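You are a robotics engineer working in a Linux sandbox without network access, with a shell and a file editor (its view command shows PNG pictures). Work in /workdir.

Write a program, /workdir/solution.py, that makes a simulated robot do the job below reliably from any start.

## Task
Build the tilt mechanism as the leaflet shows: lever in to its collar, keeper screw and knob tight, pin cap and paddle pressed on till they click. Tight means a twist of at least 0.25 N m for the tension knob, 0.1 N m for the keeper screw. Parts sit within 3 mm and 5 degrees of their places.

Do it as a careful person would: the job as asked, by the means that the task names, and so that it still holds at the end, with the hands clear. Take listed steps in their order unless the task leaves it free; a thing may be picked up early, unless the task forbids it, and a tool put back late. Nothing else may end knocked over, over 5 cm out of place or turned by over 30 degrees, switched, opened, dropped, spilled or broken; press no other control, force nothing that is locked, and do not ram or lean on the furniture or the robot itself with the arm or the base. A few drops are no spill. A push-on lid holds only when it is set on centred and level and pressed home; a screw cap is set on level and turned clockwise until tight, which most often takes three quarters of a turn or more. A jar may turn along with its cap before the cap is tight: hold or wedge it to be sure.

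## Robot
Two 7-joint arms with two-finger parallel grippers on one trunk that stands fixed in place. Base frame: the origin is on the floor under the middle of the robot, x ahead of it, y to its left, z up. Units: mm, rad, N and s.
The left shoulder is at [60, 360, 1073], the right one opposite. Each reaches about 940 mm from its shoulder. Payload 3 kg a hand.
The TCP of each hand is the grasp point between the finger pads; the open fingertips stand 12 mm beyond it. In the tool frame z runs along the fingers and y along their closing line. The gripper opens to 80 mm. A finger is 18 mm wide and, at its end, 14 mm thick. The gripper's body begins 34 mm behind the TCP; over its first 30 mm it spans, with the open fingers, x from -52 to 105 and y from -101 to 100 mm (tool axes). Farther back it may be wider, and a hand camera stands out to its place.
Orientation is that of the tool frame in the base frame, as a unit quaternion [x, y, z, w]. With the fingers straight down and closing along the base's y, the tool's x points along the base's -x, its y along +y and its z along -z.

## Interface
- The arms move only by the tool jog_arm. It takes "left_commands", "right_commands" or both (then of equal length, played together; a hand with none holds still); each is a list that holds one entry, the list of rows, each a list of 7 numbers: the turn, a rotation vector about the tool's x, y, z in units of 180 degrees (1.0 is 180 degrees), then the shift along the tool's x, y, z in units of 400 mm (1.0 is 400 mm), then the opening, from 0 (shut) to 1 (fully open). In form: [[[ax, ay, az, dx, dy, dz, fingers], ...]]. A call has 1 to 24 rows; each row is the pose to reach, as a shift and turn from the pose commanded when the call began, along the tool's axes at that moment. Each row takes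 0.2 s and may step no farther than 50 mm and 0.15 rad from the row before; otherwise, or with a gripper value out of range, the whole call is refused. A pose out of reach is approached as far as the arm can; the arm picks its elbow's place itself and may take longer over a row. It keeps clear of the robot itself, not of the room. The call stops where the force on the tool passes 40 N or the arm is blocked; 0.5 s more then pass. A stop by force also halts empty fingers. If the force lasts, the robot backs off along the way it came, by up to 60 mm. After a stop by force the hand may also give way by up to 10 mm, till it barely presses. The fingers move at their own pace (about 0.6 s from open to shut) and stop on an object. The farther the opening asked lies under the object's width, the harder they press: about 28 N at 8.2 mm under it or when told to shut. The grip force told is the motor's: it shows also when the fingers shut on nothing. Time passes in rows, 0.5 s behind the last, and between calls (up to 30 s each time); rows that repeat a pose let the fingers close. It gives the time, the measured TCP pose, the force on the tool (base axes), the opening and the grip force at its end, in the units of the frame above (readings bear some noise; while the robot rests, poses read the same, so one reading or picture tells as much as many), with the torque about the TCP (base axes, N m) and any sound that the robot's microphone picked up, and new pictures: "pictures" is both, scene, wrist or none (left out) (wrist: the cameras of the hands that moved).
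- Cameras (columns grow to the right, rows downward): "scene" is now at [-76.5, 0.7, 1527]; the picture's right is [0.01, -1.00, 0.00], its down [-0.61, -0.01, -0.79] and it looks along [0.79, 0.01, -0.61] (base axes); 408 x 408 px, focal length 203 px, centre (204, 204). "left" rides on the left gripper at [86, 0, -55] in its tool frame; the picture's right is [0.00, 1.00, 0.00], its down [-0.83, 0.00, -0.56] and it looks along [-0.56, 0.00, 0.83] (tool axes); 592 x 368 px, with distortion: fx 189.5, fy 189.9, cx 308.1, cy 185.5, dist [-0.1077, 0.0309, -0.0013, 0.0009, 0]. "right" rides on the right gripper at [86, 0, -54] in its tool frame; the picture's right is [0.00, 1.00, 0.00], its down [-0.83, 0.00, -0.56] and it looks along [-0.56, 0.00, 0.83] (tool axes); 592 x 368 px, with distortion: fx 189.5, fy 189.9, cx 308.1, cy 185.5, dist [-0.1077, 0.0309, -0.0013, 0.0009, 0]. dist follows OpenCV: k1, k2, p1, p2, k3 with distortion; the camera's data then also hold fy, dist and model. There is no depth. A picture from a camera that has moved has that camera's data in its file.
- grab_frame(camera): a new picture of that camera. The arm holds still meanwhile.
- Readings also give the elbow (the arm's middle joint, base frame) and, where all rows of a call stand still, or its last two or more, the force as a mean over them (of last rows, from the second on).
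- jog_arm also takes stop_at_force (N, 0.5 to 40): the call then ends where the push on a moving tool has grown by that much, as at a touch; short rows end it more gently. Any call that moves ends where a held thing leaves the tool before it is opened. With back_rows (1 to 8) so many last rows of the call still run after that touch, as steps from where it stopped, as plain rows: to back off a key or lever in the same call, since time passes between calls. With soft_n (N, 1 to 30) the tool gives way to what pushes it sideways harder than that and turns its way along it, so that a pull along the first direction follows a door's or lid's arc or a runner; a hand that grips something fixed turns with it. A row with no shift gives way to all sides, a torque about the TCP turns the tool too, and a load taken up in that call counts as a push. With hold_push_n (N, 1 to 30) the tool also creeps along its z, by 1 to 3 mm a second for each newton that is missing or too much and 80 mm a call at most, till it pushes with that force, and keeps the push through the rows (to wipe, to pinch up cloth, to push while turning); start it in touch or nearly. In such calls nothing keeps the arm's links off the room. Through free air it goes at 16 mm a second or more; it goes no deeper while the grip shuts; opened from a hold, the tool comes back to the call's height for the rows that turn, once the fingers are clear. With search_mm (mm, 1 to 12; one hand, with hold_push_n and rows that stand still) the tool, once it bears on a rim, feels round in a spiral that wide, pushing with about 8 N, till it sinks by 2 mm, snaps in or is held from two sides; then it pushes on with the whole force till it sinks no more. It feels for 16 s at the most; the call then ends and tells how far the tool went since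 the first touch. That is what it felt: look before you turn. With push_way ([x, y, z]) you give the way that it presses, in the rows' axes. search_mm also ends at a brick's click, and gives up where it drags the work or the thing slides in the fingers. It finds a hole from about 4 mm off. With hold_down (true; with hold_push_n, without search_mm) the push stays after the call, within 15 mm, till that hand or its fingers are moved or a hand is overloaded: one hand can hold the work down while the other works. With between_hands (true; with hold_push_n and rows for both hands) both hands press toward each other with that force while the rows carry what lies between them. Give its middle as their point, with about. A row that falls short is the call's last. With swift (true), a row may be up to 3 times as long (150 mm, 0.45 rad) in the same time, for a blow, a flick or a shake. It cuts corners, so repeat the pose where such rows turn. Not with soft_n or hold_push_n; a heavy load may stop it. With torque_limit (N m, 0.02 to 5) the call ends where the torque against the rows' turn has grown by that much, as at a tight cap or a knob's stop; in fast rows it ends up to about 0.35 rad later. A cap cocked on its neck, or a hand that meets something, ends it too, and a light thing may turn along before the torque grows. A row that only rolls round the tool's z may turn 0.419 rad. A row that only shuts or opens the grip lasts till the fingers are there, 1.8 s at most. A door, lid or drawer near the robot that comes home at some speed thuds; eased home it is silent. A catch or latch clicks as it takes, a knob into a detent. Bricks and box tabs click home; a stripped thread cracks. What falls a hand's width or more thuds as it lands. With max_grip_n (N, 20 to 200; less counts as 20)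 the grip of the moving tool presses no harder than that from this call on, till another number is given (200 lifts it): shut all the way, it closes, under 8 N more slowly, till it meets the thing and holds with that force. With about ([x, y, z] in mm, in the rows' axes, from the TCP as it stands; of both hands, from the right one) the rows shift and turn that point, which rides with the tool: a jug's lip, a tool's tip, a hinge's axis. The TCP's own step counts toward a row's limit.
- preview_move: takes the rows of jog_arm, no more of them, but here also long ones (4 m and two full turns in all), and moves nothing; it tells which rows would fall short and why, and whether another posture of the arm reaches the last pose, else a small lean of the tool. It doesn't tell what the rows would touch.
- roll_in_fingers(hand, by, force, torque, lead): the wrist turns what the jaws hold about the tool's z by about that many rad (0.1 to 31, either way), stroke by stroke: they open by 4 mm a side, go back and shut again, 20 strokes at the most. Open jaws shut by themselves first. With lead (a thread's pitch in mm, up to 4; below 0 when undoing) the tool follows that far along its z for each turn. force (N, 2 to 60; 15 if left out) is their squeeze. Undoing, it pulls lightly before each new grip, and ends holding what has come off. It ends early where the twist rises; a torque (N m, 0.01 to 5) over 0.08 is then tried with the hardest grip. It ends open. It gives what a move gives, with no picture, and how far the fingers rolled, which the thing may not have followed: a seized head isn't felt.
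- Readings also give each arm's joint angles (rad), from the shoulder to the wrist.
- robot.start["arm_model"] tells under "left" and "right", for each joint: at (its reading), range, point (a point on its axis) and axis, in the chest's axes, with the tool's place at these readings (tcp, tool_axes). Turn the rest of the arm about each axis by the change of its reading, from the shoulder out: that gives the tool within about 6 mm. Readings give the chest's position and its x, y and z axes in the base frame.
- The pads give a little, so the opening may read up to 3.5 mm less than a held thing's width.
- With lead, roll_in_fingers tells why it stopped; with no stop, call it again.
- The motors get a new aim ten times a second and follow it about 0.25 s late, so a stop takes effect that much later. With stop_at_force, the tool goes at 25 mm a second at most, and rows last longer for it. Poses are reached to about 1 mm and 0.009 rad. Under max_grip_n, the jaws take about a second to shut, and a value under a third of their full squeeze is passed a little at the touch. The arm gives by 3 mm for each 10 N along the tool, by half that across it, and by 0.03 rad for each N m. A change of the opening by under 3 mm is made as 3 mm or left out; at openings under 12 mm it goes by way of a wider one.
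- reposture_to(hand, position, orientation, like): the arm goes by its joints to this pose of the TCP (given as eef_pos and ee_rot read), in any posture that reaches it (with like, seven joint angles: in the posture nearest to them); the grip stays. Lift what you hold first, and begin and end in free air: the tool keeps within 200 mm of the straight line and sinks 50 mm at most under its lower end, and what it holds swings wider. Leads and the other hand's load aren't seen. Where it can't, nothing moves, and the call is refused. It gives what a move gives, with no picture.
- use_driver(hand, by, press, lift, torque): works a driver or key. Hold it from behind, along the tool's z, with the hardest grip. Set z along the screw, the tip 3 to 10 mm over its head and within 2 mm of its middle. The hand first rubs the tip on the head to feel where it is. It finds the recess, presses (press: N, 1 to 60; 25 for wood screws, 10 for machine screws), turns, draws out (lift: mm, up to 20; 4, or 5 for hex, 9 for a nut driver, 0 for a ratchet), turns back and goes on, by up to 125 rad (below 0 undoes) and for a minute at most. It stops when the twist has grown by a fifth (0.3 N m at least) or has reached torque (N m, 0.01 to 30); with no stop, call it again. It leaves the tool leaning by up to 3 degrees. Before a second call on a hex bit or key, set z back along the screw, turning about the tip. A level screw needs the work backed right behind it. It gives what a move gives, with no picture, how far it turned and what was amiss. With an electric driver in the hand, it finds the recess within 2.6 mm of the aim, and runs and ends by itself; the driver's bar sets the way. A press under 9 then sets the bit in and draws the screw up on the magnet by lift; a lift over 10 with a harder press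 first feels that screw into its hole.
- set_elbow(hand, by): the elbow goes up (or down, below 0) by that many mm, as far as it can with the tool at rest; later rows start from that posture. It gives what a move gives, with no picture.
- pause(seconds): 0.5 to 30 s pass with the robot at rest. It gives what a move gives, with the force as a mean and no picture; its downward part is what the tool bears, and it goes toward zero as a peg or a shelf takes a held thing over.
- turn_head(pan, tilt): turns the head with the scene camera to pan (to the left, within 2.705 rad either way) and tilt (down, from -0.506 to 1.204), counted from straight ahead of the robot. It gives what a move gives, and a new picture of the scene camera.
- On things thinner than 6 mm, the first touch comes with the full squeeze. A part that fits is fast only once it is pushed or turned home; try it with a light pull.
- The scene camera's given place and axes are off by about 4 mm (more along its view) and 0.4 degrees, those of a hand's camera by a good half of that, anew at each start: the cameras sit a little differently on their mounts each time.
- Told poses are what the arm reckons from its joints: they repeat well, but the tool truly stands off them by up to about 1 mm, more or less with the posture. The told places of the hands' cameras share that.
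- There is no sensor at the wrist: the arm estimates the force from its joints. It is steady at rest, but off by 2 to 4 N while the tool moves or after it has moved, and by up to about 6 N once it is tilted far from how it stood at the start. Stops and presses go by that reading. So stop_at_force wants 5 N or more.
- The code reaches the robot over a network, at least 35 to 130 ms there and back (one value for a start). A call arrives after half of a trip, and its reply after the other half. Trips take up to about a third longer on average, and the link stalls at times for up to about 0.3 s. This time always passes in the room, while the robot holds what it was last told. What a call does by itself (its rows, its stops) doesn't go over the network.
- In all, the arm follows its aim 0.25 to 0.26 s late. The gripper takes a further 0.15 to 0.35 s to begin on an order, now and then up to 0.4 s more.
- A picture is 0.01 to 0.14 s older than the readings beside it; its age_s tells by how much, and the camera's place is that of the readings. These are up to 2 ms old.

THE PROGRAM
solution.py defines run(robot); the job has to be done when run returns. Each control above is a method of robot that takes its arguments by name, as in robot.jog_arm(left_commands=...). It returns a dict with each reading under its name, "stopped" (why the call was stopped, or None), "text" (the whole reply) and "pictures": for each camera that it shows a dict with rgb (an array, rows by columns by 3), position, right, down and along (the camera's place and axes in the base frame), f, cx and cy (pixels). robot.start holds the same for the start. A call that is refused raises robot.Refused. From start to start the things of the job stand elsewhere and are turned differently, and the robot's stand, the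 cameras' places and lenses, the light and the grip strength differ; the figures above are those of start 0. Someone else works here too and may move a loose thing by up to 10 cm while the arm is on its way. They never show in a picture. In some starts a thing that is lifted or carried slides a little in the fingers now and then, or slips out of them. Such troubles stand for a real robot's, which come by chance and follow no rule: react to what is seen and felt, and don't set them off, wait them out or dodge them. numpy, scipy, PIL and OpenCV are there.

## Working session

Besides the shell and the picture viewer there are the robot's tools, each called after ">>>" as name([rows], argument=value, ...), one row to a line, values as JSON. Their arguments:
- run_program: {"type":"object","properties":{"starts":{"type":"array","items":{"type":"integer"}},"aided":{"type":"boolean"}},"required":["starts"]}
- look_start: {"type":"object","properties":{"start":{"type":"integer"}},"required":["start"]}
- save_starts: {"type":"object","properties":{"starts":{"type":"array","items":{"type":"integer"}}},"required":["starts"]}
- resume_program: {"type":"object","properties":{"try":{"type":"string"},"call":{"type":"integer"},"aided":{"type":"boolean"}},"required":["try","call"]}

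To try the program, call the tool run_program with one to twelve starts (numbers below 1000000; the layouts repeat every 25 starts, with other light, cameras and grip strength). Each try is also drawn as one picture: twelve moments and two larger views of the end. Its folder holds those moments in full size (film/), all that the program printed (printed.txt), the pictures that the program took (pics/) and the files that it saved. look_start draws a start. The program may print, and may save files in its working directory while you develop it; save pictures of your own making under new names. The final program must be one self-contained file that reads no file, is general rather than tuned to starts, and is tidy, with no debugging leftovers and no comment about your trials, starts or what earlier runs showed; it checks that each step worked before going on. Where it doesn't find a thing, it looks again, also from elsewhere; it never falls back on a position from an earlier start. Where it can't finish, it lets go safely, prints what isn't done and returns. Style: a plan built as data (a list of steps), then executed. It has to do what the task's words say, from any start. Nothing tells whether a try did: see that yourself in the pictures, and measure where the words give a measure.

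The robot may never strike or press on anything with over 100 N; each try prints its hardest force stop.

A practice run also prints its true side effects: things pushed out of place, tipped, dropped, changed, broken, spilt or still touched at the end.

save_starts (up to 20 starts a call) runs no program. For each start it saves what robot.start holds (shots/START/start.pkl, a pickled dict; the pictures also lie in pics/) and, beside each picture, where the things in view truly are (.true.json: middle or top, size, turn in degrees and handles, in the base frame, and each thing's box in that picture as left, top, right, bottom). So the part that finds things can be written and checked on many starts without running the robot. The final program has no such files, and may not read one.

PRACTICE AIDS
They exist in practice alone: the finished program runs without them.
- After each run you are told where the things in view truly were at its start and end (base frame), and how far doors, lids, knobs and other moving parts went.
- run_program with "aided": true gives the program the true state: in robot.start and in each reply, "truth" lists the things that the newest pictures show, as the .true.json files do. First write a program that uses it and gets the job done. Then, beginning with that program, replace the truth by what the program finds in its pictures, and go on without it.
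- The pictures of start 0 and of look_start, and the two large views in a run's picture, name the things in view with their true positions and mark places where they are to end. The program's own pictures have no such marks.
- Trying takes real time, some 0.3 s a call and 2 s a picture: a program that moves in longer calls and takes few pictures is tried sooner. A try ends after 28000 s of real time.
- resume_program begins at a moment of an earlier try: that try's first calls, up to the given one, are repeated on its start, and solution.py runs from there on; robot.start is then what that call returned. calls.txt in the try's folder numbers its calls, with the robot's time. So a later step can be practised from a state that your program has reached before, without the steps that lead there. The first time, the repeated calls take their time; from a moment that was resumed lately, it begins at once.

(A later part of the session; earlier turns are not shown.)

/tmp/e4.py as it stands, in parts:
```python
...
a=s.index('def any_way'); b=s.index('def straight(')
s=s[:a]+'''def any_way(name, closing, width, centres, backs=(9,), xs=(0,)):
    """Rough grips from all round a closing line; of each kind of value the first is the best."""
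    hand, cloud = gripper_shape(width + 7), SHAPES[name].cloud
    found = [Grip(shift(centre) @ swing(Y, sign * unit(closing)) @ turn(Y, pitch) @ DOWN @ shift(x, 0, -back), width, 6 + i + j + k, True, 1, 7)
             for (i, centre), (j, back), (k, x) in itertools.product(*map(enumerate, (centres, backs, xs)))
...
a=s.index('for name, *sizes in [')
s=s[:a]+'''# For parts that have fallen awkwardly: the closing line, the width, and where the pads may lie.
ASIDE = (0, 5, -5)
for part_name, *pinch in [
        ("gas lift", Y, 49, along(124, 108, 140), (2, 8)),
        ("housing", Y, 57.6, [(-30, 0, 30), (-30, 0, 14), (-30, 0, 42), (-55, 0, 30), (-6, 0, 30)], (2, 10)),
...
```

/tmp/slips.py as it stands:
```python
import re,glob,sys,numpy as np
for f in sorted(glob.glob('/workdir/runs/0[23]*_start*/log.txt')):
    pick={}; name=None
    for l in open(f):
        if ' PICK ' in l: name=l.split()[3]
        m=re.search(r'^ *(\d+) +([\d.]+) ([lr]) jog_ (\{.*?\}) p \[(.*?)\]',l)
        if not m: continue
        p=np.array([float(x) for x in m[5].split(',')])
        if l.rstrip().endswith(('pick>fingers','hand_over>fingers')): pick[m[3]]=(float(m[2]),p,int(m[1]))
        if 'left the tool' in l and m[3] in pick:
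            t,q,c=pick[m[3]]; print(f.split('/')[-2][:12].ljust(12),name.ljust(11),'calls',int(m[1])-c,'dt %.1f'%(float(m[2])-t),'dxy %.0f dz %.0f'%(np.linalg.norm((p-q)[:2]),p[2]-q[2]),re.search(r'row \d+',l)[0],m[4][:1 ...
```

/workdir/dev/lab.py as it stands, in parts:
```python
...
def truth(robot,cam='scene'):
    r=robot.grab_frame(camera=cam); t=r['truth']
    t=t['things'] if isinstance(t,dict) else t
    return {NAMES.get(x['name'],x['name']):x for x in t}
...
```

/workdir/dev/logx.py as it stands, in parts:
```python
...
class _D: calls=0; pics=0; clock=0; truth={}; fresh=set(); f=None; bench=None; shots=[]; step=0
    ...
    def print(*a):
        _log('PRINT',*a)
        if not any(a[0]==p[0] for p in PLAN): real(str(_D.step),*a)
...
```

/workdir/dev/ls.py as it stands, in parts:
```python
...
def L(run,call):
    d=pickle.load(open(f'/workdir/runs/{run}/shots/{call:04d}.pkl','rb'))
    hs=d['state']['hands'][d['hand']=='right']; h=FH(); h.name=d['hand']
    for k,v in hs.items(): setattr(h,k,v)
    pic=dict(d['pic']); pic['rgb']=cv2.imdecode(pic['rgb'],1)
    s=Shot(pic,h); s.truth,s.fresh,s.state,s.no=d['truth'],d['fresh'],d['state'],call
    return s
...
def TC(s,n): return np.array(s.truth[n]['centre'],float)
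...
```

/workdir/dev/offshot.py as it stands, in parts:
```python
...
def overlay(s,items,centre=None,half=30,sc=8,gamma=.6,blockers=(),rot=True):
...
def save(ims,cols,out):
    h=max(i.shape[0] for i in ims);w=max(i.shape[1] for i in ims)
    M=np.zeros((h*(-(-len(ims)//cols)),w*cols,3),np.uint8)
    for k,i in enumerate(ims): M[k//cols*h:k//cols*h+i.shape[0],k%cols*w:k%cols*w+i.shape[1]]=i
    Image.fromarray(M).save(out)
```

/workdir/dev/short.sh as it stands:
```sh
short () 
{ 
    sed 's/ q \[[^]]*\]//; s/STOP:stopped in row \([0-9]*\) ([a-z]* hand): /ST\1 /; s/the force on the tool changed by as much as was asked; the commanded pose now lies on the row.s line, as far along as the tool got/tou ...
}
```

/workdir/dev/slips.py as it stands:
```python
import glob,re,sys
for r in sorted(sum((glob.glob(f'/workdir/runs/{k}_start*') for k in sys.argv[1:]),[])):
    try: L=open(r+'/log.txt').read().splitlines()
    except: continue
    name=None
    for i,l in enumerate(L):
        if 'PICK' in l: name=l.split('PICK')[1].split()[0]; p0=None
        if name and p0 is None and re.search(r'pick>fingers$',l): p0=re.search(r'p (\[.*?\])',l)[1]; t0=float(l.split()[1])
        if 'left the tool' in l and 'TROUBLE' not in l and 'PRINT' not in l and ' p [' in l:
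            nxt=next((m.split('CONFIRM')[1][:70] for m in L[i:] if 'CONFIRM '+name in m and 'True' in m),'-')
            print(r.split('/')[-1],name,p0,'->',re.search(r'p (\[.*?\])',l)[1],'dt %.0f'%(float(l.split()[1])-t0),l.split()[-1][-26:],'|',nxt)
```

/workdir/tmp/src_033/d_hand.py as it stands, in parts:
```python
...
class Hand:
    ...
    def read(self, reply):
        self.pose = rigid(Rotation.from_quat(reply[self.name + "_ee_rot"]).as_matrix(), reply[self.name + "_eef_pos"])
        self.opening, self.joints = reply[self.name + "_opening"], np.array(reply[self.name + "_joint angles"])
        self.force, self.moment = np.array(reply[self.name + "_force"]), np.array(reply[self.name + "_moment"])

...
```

```bash
cd /workdir; . dev/short.sh; grep -h "^ 245 " runs/033_start15/log.txt | short 150; echo; grep -h "LOAD" runs/03[1-3]*/log.txt | awk '{ $1="";$2=""; print}' | sed 's/[][,]/ /g' | awk '{n=$2; mz=$6; ez=$10; if (mz<-2 || ez>2 || ez<-2.5) print n, "moved",$4,$5,$6,"err",$8,$9,$10}' | sort | grep -v screwdriver | column -c 200
```

```text
 245  470.9 r LOOK press_on>insert>insert>take_aim
 245  470.9   FIT check_load cap shots [245] sup 0.30 n 39 moved [-0.0, -0.2, -0.1] turned [-0.0, 0.0, 0.0] err[-1.4, 0.5, -0.3] tilt 90
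 245  470.9   FIT check_load cap shots [245] sup 0.43 n 35 moved [-0.2, -1.3, -0.3] turned [-0.0, 0.0, -0.0] err[-0.8, -0.8, -3.4] tilt 90
 245  470.9   FIT check_load cap shots [245] sup 0.11 n 46 moved [0.1, 0.7, 0.2] turned [0.0, -0.0, 0.0] err[0.2, 1.0, -5.8] tilt 90
 245  470.9   FIT check_load cap shots [245] sup 0.17 n 47 moved [0.0, 0.2, 0.0] turned [0.0, 0.0, 0.0] err[0.9, 0.5, -8.8] tilt 90
 245  470.9   LOAD cap moved [0.6, -1.4, -3.2] err[-0.8, -0.8, -3.4] tilt 90
 245  470.9   FIT fit_plate plate shots [245] sup 0.47 n 490 moved [-1.0, 0.9, -1.2] turned [0.0, 0.0, 0.1] err[-1.3, 0.2, -1.1] dyaw 0.3 tilt 0
bash: column: command not found
```

```bash
cd /workdir; . dev/short.sh; for s in 4 8; do echo == $s; awk '/DROPPED pin/{f=1} f' runs/033_start$s/log.txt | grep -E "CONFIRM|PICK|DROP|TROUBLE|SEARCH|EXAM" | head -14| short 190; done; echo == 18;  awk '/DROPPED gas/{f=1} f' runs/033_start18/log.txt | grep -E "CONFIRM|PICK|DROP|TROUBLE|SEARCH|EXAM|refit" | head -14| short 190; echo == 14;  awk '/DROPPED washer/{f=1} f' runs/033_start14/log.txt | grep -E "CONFIRM|PICK|DROP|TROUBLE|SEARCH|EXAM|refit" | head -20| short 190
```

```text
== 4
 267  516.1   DROPPED pin [649.0, 393.8, 895.3]
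 267  516.1 TROUBLE DROP pin fetch>pick
 267  516.1 PRINT   trouble: DROP pin
 275  528.4   EXAM pin sup 0.00 n 244 err[-105.0, 151.1, 3.0] tilt 93
 275  528.4   SEARCH pin 0.13 err[-171.1, 81.4, -6.0] tilt 93 | 0.05 err[-170.9, 167.6, -2.7] tilt 93 | 0.04 err[-173.0, 115.1, -1.8] tilt 93 cpu 0.3
 275  528.4   CONFIRM pin False  z 
 279  533.6   SEARCH pin 0.35 err[-13.8, 5.9, 0.3] tilt 93 | 0.15 err[30.4, -7.2, 0.3] tilt 93 | 0.00 err[-128.4, 171.8, 8.0] tilt 93 cpu 0.3
 285  542.7   EXAM pin sup 0.15 n 257 err[-13.0, 6.5, 0.3] tilt 93
 285  542.7   SEARCH pin 0.17 err[27.3, -8.4, 0.2] tilt 93 | 0.16 err[0.3, 1.3, 0.2] tilt 93 | 0.07 err[-39.2, 13.4, 0.2] tilt 93 cpu 0.2
 285  542.7   CONFIRM pin False  z 
 289  549.0   SEARCH pin 0.20 err[10.7, -1.0, 0.2] tilt 93 | 0.14 err[-19.4, 6.4, 0.2] tilt 93 | 0.08 err[38.5, -12.1, 0.2] tilt 93 cpu 0.3
 293  554.6   SEARCH pin 0.24 err[-132.8, 305.9, -6.2] tilt 93 | 0.17 err[-85.2, 306.8, -6.5] tilt 93 | 0.09 err[-174.5, 273.7, -0.6] tilt 93 cpu 0.4
 298  561.2   EXAM pin sup 0.27 n 268 err[-132.3, 305.6, -6.7] tilt 93
 298  561.2   SEARCH pin 0.30 err[-124.2, 305.5, -7.2] tilt 93 | 0.25 err[-98.0, 306.1, -7.0] tilt 93 | 0.16 err[-156.7, 305.2, -6.8] tilt 93 cpu 0.4
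== 8
 169  319.3   DROPPED pin [648.3, 454.8, 887.8]
 169  319.3 TROUBLE DROP pin fetch>pick
 169  319.3 PRINT   trouble: DROP pin
 177  331.9   EXAM pin sup 0.01 n 247 err[15.5, -12.4, -10.3] tilt 90
 177  331.9   SEARCH pin 0.14 err[-3.9, -0.1, -4.0] tilt 90 | 0.06 err[-25.6, 19.5, -13.3] tilt 90 | 0.05 err[8.5, -31.2, -11.8] tilt 90 cpu 0.3
 177  331.9   CONFIRM pin False  z 
 181  337.1   SEARCH pin 0.20 err[-1.3, 135.9, -12.2] tilt 90 | 0.15 err[-4.2, -0.5, -4.0] tilt 90 | 0.14 err[-9.4, 113.7, -11.4] tilt 90 cpu 0.4
 186  344.3   EXAM pin sup 0.09 n 176 err[-0.6, 143.0, -1.2] tilt 90
 186  344.3   SEARCH pin 0.13 err[5.2, 150.5, -17.1] tilt 90 | 0.11 err[-9.0, 117.3, -7.9] tilt 90 | 0.09 err[24.2, 117.6, -7.4] tilt 90 cpu 0.4
 186  344.3   CONFIRM pin False  z 
 190  351.7   SEARCH pin 0.18 err[21.2, 114.1, -3.1] tilt 90 | 0.16 err[-25.8, 108.2, -3.5] tilt 90 | 0.16 err[-2.0, 79.6, -11.8] tilt 90 cpu 0.4
 194  357.7   SEARCH pin 0.17 err[-12.3, 106.4, -2.6] tilt 90 | 0.13 err[16.5, 129.1, -11.1] tilt 90 | 0.11 err[31.4, 88.9, -9.9] tilt 90 cpu 0.4
 198  364.2   SEARCH pin 0.17 err[-5.4, -1.4, -4.0] tilt 90 | 0.11 err[307.0, -36.7, -17.0] tilt 90 | 0.08 err[302.4, -17.1, -13.2] tilt 90 cpu 0.4
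 202  370.8   SEARCH pin 0.13 err[-4.3, 3.1, -3.9] tilt 90 | 0.05 err[-87.6, -204.9, -20.7] tilt 90 | 0.04 err[-87.4, -293.4, -20.8] tilt 90 cpu 0.3
== 18
 799 1876.0   DROPPED gas lift [702.4, -256.9, 868.6]
 799 1876.0 TROUBLE DROP gas lift fetch>pick
 799 1876.0 PRINT   trouble: DROP gas lift
 806 1889.2   EXAM gas lift sup 0.02 n 248 err[24.3, -6.3, 30.5] tilt 90
 806 1889.2   SEARCH gas lift 0.22 err[-1.2, -17.9, 1.0] tilt 90 | 0.11 err[-1.4, 8.4, -2.6] tilt 90 | 0.04 err[1.4, -74.0, -2.6] tilt 90 cpu 0.4
 806 1889.2   CONFIRM gas lift True err[-1.2, -17.9, 1.0] tilt 90 z [0.02, -1.0, 0.0]
 806 1889.2   PICK gas lift right grip 0 w 49 lean 15 cost 0.5 to [668.2, 57.8, 821.0]
 810 1896.0   FIT refit gas lift shots [810] sup 0.08 n 56 moved [-0.1, 0.1, 0.0] turned [-0.0, -0.0, -0.2] err[-1.3, -17.7, 1.0] tilt 90
 810 1896.0 TROUBLE the gas lift is no longer where it was fetch>pick>pick>pick
 818 1909.5   EXAM gas lift sup 0.25 n 140 err[-1.9, -15.2, 1.0] tilt 90
 818 1909.5   SEARCH gas lift 0.25 err[-1.8, -15.6, 1.0] tilt 90 | 0.11 err[2.0, 12.7, -2.6] tilt 90 | 0.09 err[0.5, -50.9, -2.6] tilt 90 cpu 0.4
 818 1909.5   CONFIRM gas lift True err[-1.9, -15.2, 1.0] tilt 90 z [0.01, -1.0, -0.0]
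 818 1909.5   PICK gas lift right grip 0 w 49 lean 15 cost 0.7 to [668.1, 58.1, 821.0]
 822 1915.4   FIT refit gas lift shots [822] sup 0.06 n 56 moved [-0.2, -0.0, 0.0] turned [-0.0, 0.0, -0.7] err[-2.0, -15.2, 1.0] tilt 90
== 14
 395  739.7   DROPPED washer [760.0, 265.1, 882.0]
 395  739.7 TROUBLE DROP washer fetch>pick
 395  739.7 PRINT   trouble: DROP washer
 403  751.9   EXAM washer sup 0.00 n 178 err[-3.1, -45.7, 0.4] tilt 22
 403  751.9   SEARCH washer 0.09 err[-6.9, -5.2, -6.6] tilt 22 | 0.00 err[9.1, -55.2, -6.6] tilt 22 cpu 0.2
 403  751.9   CONFIRM washer False  z 
 407  757.6   SEARCH washer 0.18 err[1.6, 1.3, -6.6] tilt 22 | 0.03 err[-11.3, 15.6, 0.4] tilt 22 | 0.00 err[-127.5, 73.2, -6.6] tilt 22 cpu 0.2
 411  763.4   SEARCH washer 0.34 err[2.2, -0.6, -6.5] tilt 22 cpu 0.2
 416  771.2   EXAM washer sup 0.25 n 149 err[0.6, 1.0, -6.5] tilt 22
 416  771.2   SEARCH washer 0.25 err[0.6, 1.1, -6.6] tilt 22 cpu 0.2
 416  771.2   CONFIRM washer True err[0.6, 1.1, -6.6] tilt 22 z [0.0, -0.0, 1.0]
 416  771.2   PICK washer left grip 1 w 34 lean 0 cost 2.9 to [755.8, 40.6, 814.1]
 419  777.1   FIT refit washer shots [419] sup 0.10 n 61 moved [0.2, 0.1, 0.0] turned [0.0, 0.0, 0.0] err[0.8, 1.2, -6.6] tilt 22
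 419  777.1 TROUBLE the washer is no longer where it was fetch>pick>pick>pick
 427  790.3   EXAM washer sup 0.25 n 150 err[1.1, 1.0, -6.6] tilt 22
 427  790.3   SEARCH washer 0.24 err[1.5, 1.4, -6.6] tilt 22 cpu 0.2
 427  790.3   CONFIRM washer True err[1.1, 1.0, -6.6] tilt 22 z [-0.0, -0.0, 1.0]
 427  790.3   PICK washer left grip 1 w 34 lean 0 cost 3.0 to [755.8, 41.0, 814.1]
 430  793.8   FIT refit washer shots [430] sup 0.10 n 62 moved [-0.9, -0.6, -0.0] turned [-0.0, -0.0, 0.0] err[0.2, 0.4, -6.6] tilt 22
 430  793.8 TROUBLE the washer is no longer where it was fetch>pick>pick>pick
```

```bash
cd /workdir; export OMP_NUM_THREADS=1; python3 dev/slips.py runs/03[0-3]_* 2>&1 | cut -c1-170 | tail -32; cat > /tmp/a.py <<'E'
exec(open('dev/ls.py').read())
ims=[]
for run,n,cs in (('033_start4','pin',(285,289)),('033_start8','pin',(177,181)),('033_start18','gas lift',(806,818)),('033_start14','washer',(416,419))):
    for c in cs:
        s=L(run,c); half=90 if n!='washer' else 45
        ims.append(overlay(s,[],TC(s,n),half,180/half))
        print(run,c,{k:s.truth[n][k] for k in s.truth[n] if k!='box'})
save(ims,4,'tmp/a.png')
E
python3 /tmp/a.py
```

```text
033_start4 285 {'name': 'pivot pin', 'centre': [755.0, 248.0, 755.0], 'size': [16.0, 16.0, 92.0], 'yaw': -105.0, 'tilt': 93, 'foot_top_z': [745.0, 765.0]}
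033_start4 289 {'name': 'pivot pin', 'centre': [755.0, 248.0, 755.0], 'size': [16.0, 16.0, 92.0], 'yaw': -105.0, 'tilt': 93, 'foot_top_z': [745.0, 765.0]}
033_start8 177 {'name': 'pivot pin', 'centre': [631.0, 419.0, 767.0], 'size': [16.0, 16.0, 92.0], 'yaw': -180.0, 'tilt': 90, 'foot_top_z': [757.0, 776.0]}
033_start8 181 {'name': 'pivot pin', 'centre': [631.0, 419.0, 767.0], 'size': [16.0, 16.0, 92.0], 'yaw': -180.0, 'tilt': 90, 'foot_top_z': [757.0, 776.0]}
033_start18 806 {'name': 'short gas lift', 'centre': [681.0, -223.0, 776.0], 'size': [50.0, 49.0, 200.0], 'yaw': 0.0, 'tilt': 90, 'foot_top_z': [741.0, 812.0]}
033_start18 818 {'name': 'short gas lift', 'centre': [681.0, -223.0, 776.0], 'size': [50.0, 49.0, 200.0], 'yaw': 0.0, 'tilt': 90, 'foot_top_z': [741.0, 812.0]}
033_start14 416 {'name': 'spring washer', 'centre': [766.0, 310.0, 758.0], 'size': [35.0, 33.0, 5.0], 'yaw': -88.0, 'tilt': 22, 'foot_top_z': [746.0, 769.0]}
033_start14 419 {'name': 'spring washer', 'centre': [766.0, 310.0, 758.0], 'size': [35.0, 33.0, 5.0], 'yaw': -88.0, 'tilt': 22, 'foot_top_z': [746.0, 769.0]}
```

View /workdir/tmp/a.png

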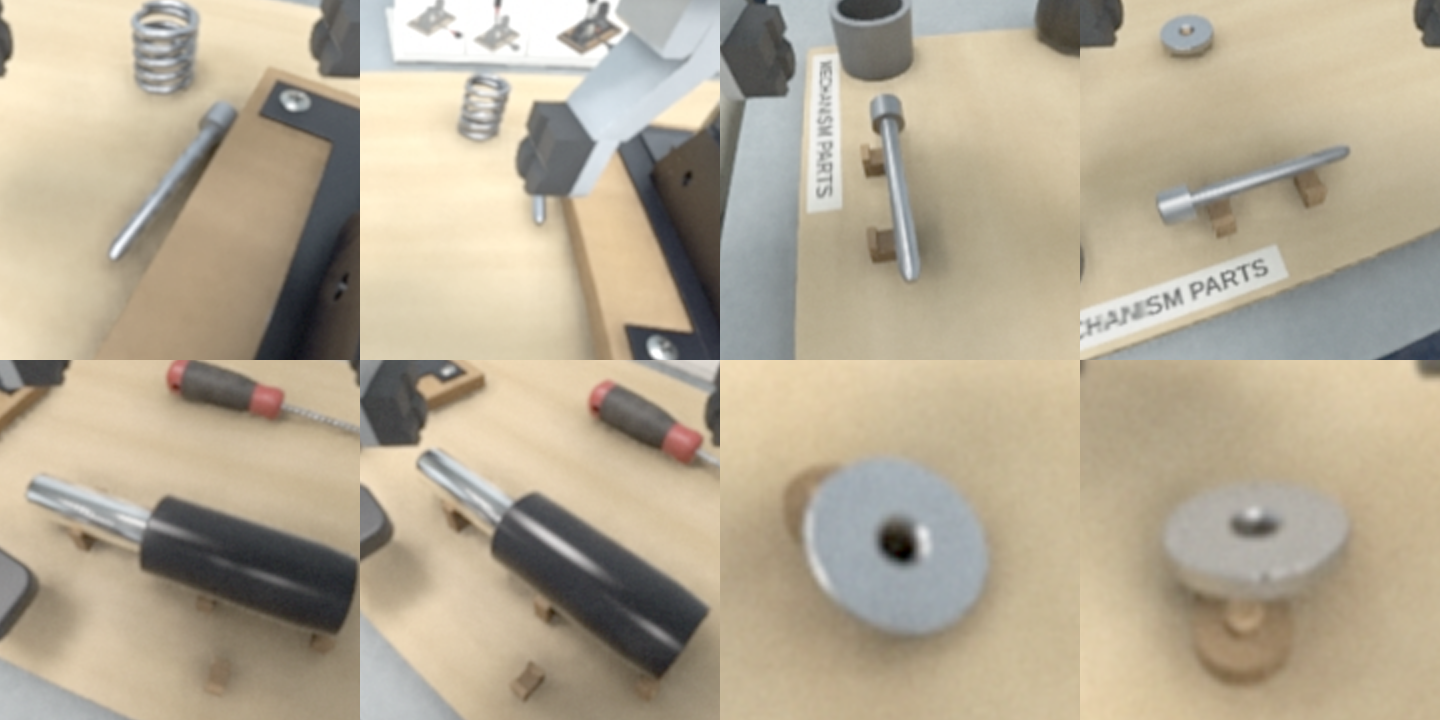

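```bash
cd /workdir; export OMP_NUM_THREADS=1; head -12 dev/slips.py; python3 dev/slips.py 030 031 032 033 2>&1 | cut -c1-170 | tail -32; cat src/c_camera.py
```

```text
import glob,re,sys
for r in sorted(sum((glob.glob(f'/workdir/runs/{k}_start*') for k in sys.argv[1:]),[])):
    try: L=open(r+'/log.txt').read().splitlines()
    except: continue
    name=None
    for i,l in enumerate(L):
        if 'PICK' in l: name=l.split('PICK')[1].split()[0]; p0=None
        if name and p0 is None and re.search(r'pick>fingers$',l): p0=re.search(r'p (\[.*?\])',l)[1]; t0=float(l.split()[1])
        if 'left the tool' in l and 'TROUBLE' not in l and 'PRINT' not in l and ' p [' in l:
            nxt=next((m.split('CONFIRM')[1][:70] for m in L[i:] if 'CONFIRM '+name in m and 'True' in m),'-')
            print(r.split('/')[-1],name,p0,'->',re.search(r'p (\[.*?\])',l)[1],'dt %.0f'%(float(l.split()[1])-t0),l.split()[-1][-26:],'|',nxt)
030_start1 knob [626.5, 658.4, 771.9] -> [704.2, 353.0, 884.8] dt 6 ing>approach>travel>follow |  knob True err[-0.2, 0.2, 0.0] tilt 0 z [-0.0, 0.0, 1.0]
030_start1 screwdriver [826.9, -92.1, 770.4] -> [719.5, 347.7, 935.3] dt 231 take_driver>sight_tip>feel |  screwdriver True err[-1.3, 1.2, -1.0] tilt 22 z [-1.0, 0.02, 0.
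030_start10 stop [609.5, 531.1, 754.4] -> [609.8, 530.9, 819.5] dt 3 ing>approach>travel>follow |  stop True err[0.9, -0.7, 0.0] tilt 0 z [-0.0, -0.0, 1.0]
030_start10 stop [611.0, 530.4, 755.7] -> [611.0, 530.4, 755.7] dt 0 ng>fetch>pick>pick>fingers |  stop True err[0.9, -0.5, 0.0] tilt 0 z [-0.0, -0.0, 1.0]
030_start10 sleeve [670.4, 444.2, 785.2] -> [670.6, 444.3, 810.0] dt 2 ount>bring>fetch>pick>pick |  sleeve True err[0.1, -0.6, 0.5] tilt 0 z [0.0, 0.0, 1.0]
030_start10 sleeve [671.3, 443.6, 785.4] -> [671.7, 437.8, 875.9] dt 4 ing>approach>travel>follow |  sleeve True err[0.8, -0.8, 0.5] tilt 0 z [-0.0, -0.0, 1.0]
030_start10 screw [569.2, -258.2, 754.3] -> [592.7, -407.5, 839.9] dt 5 own>approach>travel>follow |  screw True err[-1.5, 1.1, 0.2] tilt 73 z [0.69, -0.69, 0.24]
030_start10 screw [586.0, -375.0, 763.6] -> [599.5, -451.1, 818.6] dt 8 own>approach>travel>follow |  screw True err[-1.4, -0.7, -0.2] tilt 180 z [0.0, 0.0, -1.0]
030_start4 cap [815.6, -295.5, 766.2] -> [811.5, -282.6, 901.4] dt 4 ing>approach>travel>follow |  cap True err[0.5, -0.2, 0.4] tilt 180 z [-0.0, 0.0, 1.0]
030_start7 stop [873.5, 160.9, 765.5] -> [822.9, 286.0, 842.5] dt 4 own>approach>travel>follow |  stop True err[-0.3, 0.5, 0.0] tilt 0 z [-0.0, 0.0, 1.0]
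031_start10 keeper [772.6, -397.7, 786.5] -> [750.4, -332.3, 878.6] dt 4 ing>approach>travel>follow |  keeper True err[4.2, 5.9, 0.2] dyaw 0.4 tilt 0 z [-0.0, 0.0, 1.0]
031_start10 screw [608.6, -501.6, 753.9] -> [604.2, -239.2, 953.2] dt 10 ing>approach>travel>follow |  screw True err[-1.1, 1.2, 0.2] tilt 76 z [-0.84, -0.49, 0.24]
031_start3 housing [665.6, 204.1, 814.8] -> [671.3, 118.8, 905.8] dt 5 ing>approach>travel>follow | -
031_start4 stop [677.0, 259.9, 765.7] -> [682.3, 591.8, 865.1] dt 8 own>approach>travel>follow |  stop True err[-0.5, 0.2, 0.0] tilt 0 z [0.0, -0.0, 1.0]
031_start4 stop [681.8, 547.4, 763.6] -> [681.8, 547.4, 763.6] dt 0 ng>fetch>pick>pick>fingers |  stop True err[-0.5, 0.1, 0.0] tilt 0 z [-0.0, 0.0, 1.0]
031_start4 knob [600.3, 508.2, 781.3] -> [616.9, 638.9, 814.4] dt 4 own>approach>travel>follow |  knob True err[-1.3, 0.9, 0.0] tilt 0 z [0.0, 0.0, 1.0]
031_start7 lever [617.0, -197.1, 768.7] -> [617.3, -197.4, 793.3] dt 2 ount>bring>fetch>pick>pick |  lever True err[-1.2, 0.1, -0.3] tilt 90 z [0.0, -1.0, 0.0]
031_start7 paddle [762.6, -220.4, 765.3] -> [762.3, -220.5, 870.6] dt 3 ing>approach>travel>follow |  paddle True err[-1.4, 1.6, -0.3] tilt 90 z [-0.18, -0.98, -0.0]
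031_start9 sleeve [648.9, 579.4, 775.8] -> [725.6, 223.5, 888.6] dt 8 ing>approach>travel>follow |  sleeve True err[-0.3, -0.0, 0.5] tilt 0 z [-0.0, -0.0, 1.0]
031_start9 washer [756.3, 375.5, 767.1] -> [755.2, 342.1, 858.2] dt 4 ing>approach>travel>follow |  washer True err[-0.7, 0.4, 0.7] tilt 0 z [-0.0, 0.0, 1.0]
032_start12 stop [820.3, 437.8, 764.3] -> [820.3, 437.8, 764.3] dt 0 ng>fetch>pick>pick>fingers |  stop True err[0.2, -0.6, 0.0] tilt 0 z [0.0, -0.0, 1.0]
032_start12 stop [820.9, 438.1, 763.7] -> [820.9, 438.1, 763.7] dt 0 ng>fetch>pick>pick>fingers |  stop True err[0.0, -0.8, 0.0] tilt 0 z [-0.0, 0.0, 1.0]
032_start13 screwdriver [836.0, -205.2, 769.6] -> [836.2, -204.9, 794.8] dt 2 iver>pick_driver>pick>pick |  screwdriver True err[-1.1, 0.5, -5.2] tilt 0 z [0.01, 1.0, 0.0
032_start18 keeper [800.3, -408.5, 786.7] -> [800.0, -409.0, 815.7] dt 3 ing>approach>travel>follow |  keeper True err[-1.1, 0.8, 0.2] dyaw 0.3 tilt 0 z [-0.0, -0.0, 1.0]
032_start18 screwdriver [834.3, -205.9, 769.2] -> [535.1, 370.6, 1022.7] dt 146 eat>views>view>park>follow | -
033_start14 cap [782.6, -338.5, 765.5] -> [766.2, -286.6, 878.3] dt 5 ing>approach>travel>follow |  cap True err[0.4, 0.1, 0.4] tilt 90 z [0.0, -0.0, 1.0]
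033_start14 spring [815.9, 263.9, 784.5] -> [792.8, 177.5, 834.1] dt 3 ing>approach>travel>follow |  spring True err[-0.4, -0.9, -0.4] tilt 0 z [0.0, 0.0, 1.0]
033_start14 knob [720.3, 549.0, 772.5] -> [745.1, 187.1, 863.2] dt 6 ing>approach>travel>follow |  knob True err[-1.4, -0.9, 0.0] tilt 0 z [-0.0, 0.0, 1.0]
033_start18 keeper [800.4, -409.2, 786.6] -> [774.8, -342.0, 856.4] dt 4 ing>approach>travel>follow |  keeper True err[3.9, 7.1, 0.2] dyaw 0.0 tilt 0 z [-0.0, 0.0, 1.0]


# ---------------------------------------------------------------- pictures and edge fitting

def camera_pose(picture):
    return rigid(np.column_stack([picture["right"], picture["down"], picture["along"]]), picture["position"])


class Shot:
    """One picture of a hand's camera, with where it was taken from."""

    def __init__(self, picture, hand):
        self.rgb = np.asarray(picture["rgb"], np.float32)
        self.smooth = cv2.GaussianBlur(self.rgb, (0, 0), 0.6)
        self.focal = np.array([picture["f"], picture["fy"]])
        self.centre = np.array([picture["cx"], picture["cy"]])
        self.dist = np.array(picture["dist"], float)
        self.told, self.hand, self.tool, self.opening = camera_pose(picture), hand, hand.pose, hand.opening
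        self.blockers = [(hand.shape(), hand.pose)]

    @property
    def camera(self):
        return self.told @ twist(self.hand.mount)

    @cached_property
    def tone(self):
        return cv2.GaussianBlur(np.log(self.rgb.mean(2) + 15), (0, 0), 1)

    @cached_property
    def grain(self):
        """The cosine and sine of twice the direction of the short edges, fading where they are faint."""
        x, y = (cv2.Sobel(np.log(self.smooth + 15), -1, *order, scale=1 / 8) for order in ((1, 0), (0, 1)))
        grain = np.dstack([(y * y - x * x).mean(2), -2 * (x * y).mean(2)]) / ((x * x + y * y).mean(2, keepdims=True) + 0.03 ** 2)
        half = np.arctan2(grain[..., 1], grain[..., 0]) / 2
        pixels, along = np.indices(half.shape[::-1]).T, np.dstack([np.cos(half), np.sin(half)])
        goes_on = np.min([(self.sample(grain, pixels + k * along) * unit(grain)).sum(2) for k in (-15, 15)], 0)
        return np.float32(grain * ramp(goes_on, 0.3, 0.1)[..., None])

    def _distort(self, x, y):
        k1, k2, p1, p2, k3 = self.dist
        r2 = np.minimum(x * x + y * y, 5)
        k = 1 + r2 * (k1 + r2 * (k2 + r2 * k3))
        return np.stack([x * k + 2 * p1 * x * y + p2 * (r2 + 2 * x * x), y * k + p1 * (r2 + 2 * y * y) + 2 * p2 * x * y], -1)

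    def project(self, points):
        c = apply(inv(self.camera), points)
        depth = np.maximum(c[..., 2], 1e-3)
        return self._distort(c[..., 0] / depth, c[..., 1] / depth) * self.focal + self.centre

    def rays(self, pixels):
        goal = (np.asarray(pixels, float) - self.centre) / self.focal
        xy = goal.copy()
        for _ in range(12):
            xy += goal - self._distort(xy[..., 0], xy[..., 1])
        return unit(np.concatenate([xy, np.ones_like(xy[..., :1])], -1) @ self.camera[:3, :3].T)

    def sees(self, points, blockers=(), margin=1.2):
        """Which points lie inside the picture and behind none of the blockers."""
        u, v = self.project(points).T
        seen = (u > 4) & (v > 4) & (u < self.rgb.shape[1] - 5) & (v < self.rgb.shape[0] - 5)
        eye = self.camera[:3, 3]
        for shape, pose in [*self.blockers, *blockers]:
            if seen.any():
                back = inv(pose)
                solids = shape if shape is not self.blockers[0][0] else shape.front
                seen[seen] = ~solids.hides(apply(back, points[seen]), apply(back, eye), margin)
        return seen

    def sample(self, image, pixels, method=cv2.INTER_LINEAR):
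        grid = np.asarray(pixels, np.float32).reshape(-1, 2)
        rows = -(-len(grid) // 4096)
        padded = np.resize(grid, (rows, min(len(grid), 4096), 2))
        values = cv2.remap(image, padded[..., 0], padded[..., 1], method, borderMode=cv2.BORDER_REPLICATE)
        return values.reshape(-1, *image.shape[2:])[:len(grid)].reshape(*np.shape(pixels)[:-1], *image.shape[2:])

    def outline(self, shape, pose, blockers=(), everything=False):
        """The model's visible edge points, their pixels and the edges' normals in the picture."""
        points, tangents = shape.edges(apply(inv(pose), self.camera[:3, 3]))
        points, tangents = apply(pose, points), tangents @ pose[:3, :3].T
        if not everything:
            seen = self.sees(points, blockers)
            points, tangents = points[seen], tangents[seen]
        pixels = self.project(points)
        along = unit(self.project(points + 0.1 * tangents) - pixels)
        return points, pixels, along[:, ::-1] * (-1, 1)

    def along_edges(self, shape, pose, moves):
        """How many of the model's edge points have an edge of their direction, for each move in the picture."""
        eye = apply(inv(pose), self.camera[:3, 3])
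        points, tangents = shape.edges(eye)
        pixels = self.project(apply(pose, points))
        x, y = unit(self.project(apply(pose, points + 0.1 * tangents)) - pixels).T
        wanted = np.c_[x * x - y * y, 2 * x * y] * norm(np.cross(tangents, unit(eye)))[:, None]
        return (self.sample(self.grain, pixels + moves) * wanted).sum((-1, -2))

    def match(self, shape, pose, reach, blockers=(), everything=False):
        """Looks across each model edge for the picture's edge.

        Returns the points, the pixels that each moves across its edge per mm, the edge's offset and its weight.
        """
        points, pixels, normals = self.outline(shape, pose, blockers, everything)
        if not len(points):
            return points, points, np.zeros(0), np.zeros(0)
        steps = np.arange(-reach - 1, reach + 1.01, 0.5)
        across = pixels[:, None] + normals[:, None] * steps[:, None]
        along = (normals[:, ::-1] * (1, -1))[:, None]
        profile = sum(self.sample(self.smooth, across + k * along, cv2.INTER_CUBIC) for k in (-1, 0, 1)) / 3
        slope, steps = norm(profile[:, 2:] - profile[:, :-2]), steps[1:-1]
        middle = slope[:, 1:-1]
        peaks = (middle > slope[:, :-2]) & (middle >= slope[:, 2:])
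        merit = peaks * np.sqrt(middle) * np.exp(-0.85 * (steps[1:-1] / reach) ** 2)
        i, j = np.arange(len(points)), merit.argmax(1) + 1
        a, b, c = slope[i, j - 1], slope[i, j], slope[i, j + 1]
        offsets = steps[j] + np.clip(0.25 * (a - c) / np.minimum(a - 2 * b + c, -1e-6), -0.5, 0.5)
        gains = np.stack([((self.project(points + 0.1 * axis) - pixels) * normals).sum(1) * 10 for axis in np.eye(3)], 1)
        return points, gains, offsets, np.clip((b - 5) / 20, 0, 1) * peaks.any(1)


def leverage(points, gains, axes):
    """Pixels per mm of shift and per degree of turn about the axes of a pose."""
    turning = np.cross(points - axes[:3, 3], gains) * np.pi / 180
    return np.hstack([gains @ axes[:3, :3], turning @ axes[:3, :3]])


def robust_step(jacobian, offsets, weights, slack, so_far, reach):
    """A least-squares step that disregards outliers and is drawn back by the slack."""
    prior, step = 1 / np.maximum(np.asarray(slack, float), 1e-4) ** 2, np.zeros(len(slack))
    for width in (0.6, 0.4, 0.3, 0.25, 0.25):
        w = weights / (1 + ((offsets - jacobian @ step) / (max(reach, 1.6) * width)) ** 2) ** 2
        step = np.linalg.solve(jacobian.T @ (jacobian * w[:, None]) + np.diag(prior), jacobian.T @ (w * offsets) - prior * so_far)
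    return step


@dataclass
class Fit:
    pose: np.ndarray
    support: float  # the share of the visible edge that the pictures confirm
    count: int


def fit(shape, pose, shots, slack, reaches=(4, 3, 2, 1.5), blockers=(), axes=None):
    """Moves a model onto its edges in the shots. slack: how far it may shift along and turn about the axes."""
    axes = shift(apply(pose, shape.corners.mean(0))) if axes is None else axes
    delta, now = np.zeros(6), pose
    for reach in reaches:
        points, gains, offsets, weights = map(np.concatenate, zip(*(s.match(shape, now, reach, blockers) for s in shots)))
        jacobian = leverage(points, gains, axes @ shift(delta[:3]))
        step = robust_step(jacobian, offsets, weights, slack, delta, reach)
        delta = delta + step
        now = axes @ twist(delta) @ inv(axes) @ pose
    support = (weights * np.exp(-((offsets - jacobian @ step) / 0.7) ** 2)).sum() / max(len(weights), 1)
    return Fit(rigid(now[:3, :3], now[:3, 3]), support, len(weights))


def find_pads(hand, shots):
    """A first value of how the camera sits on its mount, from where the dark pads show."""
    grid = np.arange(-5, 5.1, 0.5)
    trials = np.array([(x, y, z) for z in np.arange(-4.5, 4.6, 1.5) for x in grid for y in grid])
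    merit = np.zeros(len(trials))
    hand.mount = np.zeros(6)
    for shot in shots:
        points, pixels, normals = shot.outline(pad_marks(shot.opening), shot.tool, everything=True)
        middles = np.outer(np.sign(apply(inv(shot.tool), points)[:, 1]), (0, shot.opening / 2 + 4, 0)) + Z
        normals = normals * np.sign(((pixels - shot.project(apply(shot.tool, middles))) * normals).sum(1))[:, None]
        moved = shot.project(points - (trials @ shot.camera[:3, :3].T)[:, None])
        merit += np.tanh(2 * (shot.sample(shot.tone, moved + normals) - shot.sample(shot.tone, moved - normals))).mean(1)
    hand.mount[:3] = trials[merit.argmax()]


def calibrate(hand, shots, plate=None):
    """Refines the camera's mount from the pads and, if given, from the plate, whose refined pose is returned."""
    slack, delta = np.array([2, 2, 2, 0.25, 0.25, 0.25, 5, 5, 5, 0.05, 0.05, 2]), np.zeros(6)
    for reach in (2.5, 2, 1.5, 1.5):
        blocks = []
        for shot in shots:
            points, gains, offsets, weights = shot.match(pad_marks(shot.opening), shot.tool, reach, everything=True)
            blocks.append((np.c_[-leverage(points, gains, shot.camera), 0 * gains, 0 * gains], offsets, weights * 8 / len(shots)))
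            if plate is not None:
                now = plate @ twist(delta)
                points, gains, offsets, weights = shot.match(SHAPES["plate"], now, reach)
                blocks.append((np.c_[-leverage(points, gains, shot.camera), leverage(points, gains, now)], offsets, weights * 0.3))
        step = robust_step(*map(np.concatenate, zip(*blocks)), slack, np.r_[hand.mount, delta], reach)
        hand.mount, delta = hand.mount + step[:6], delta + step[6:]
    return None if plate is None else plate @ twist(delta)
```

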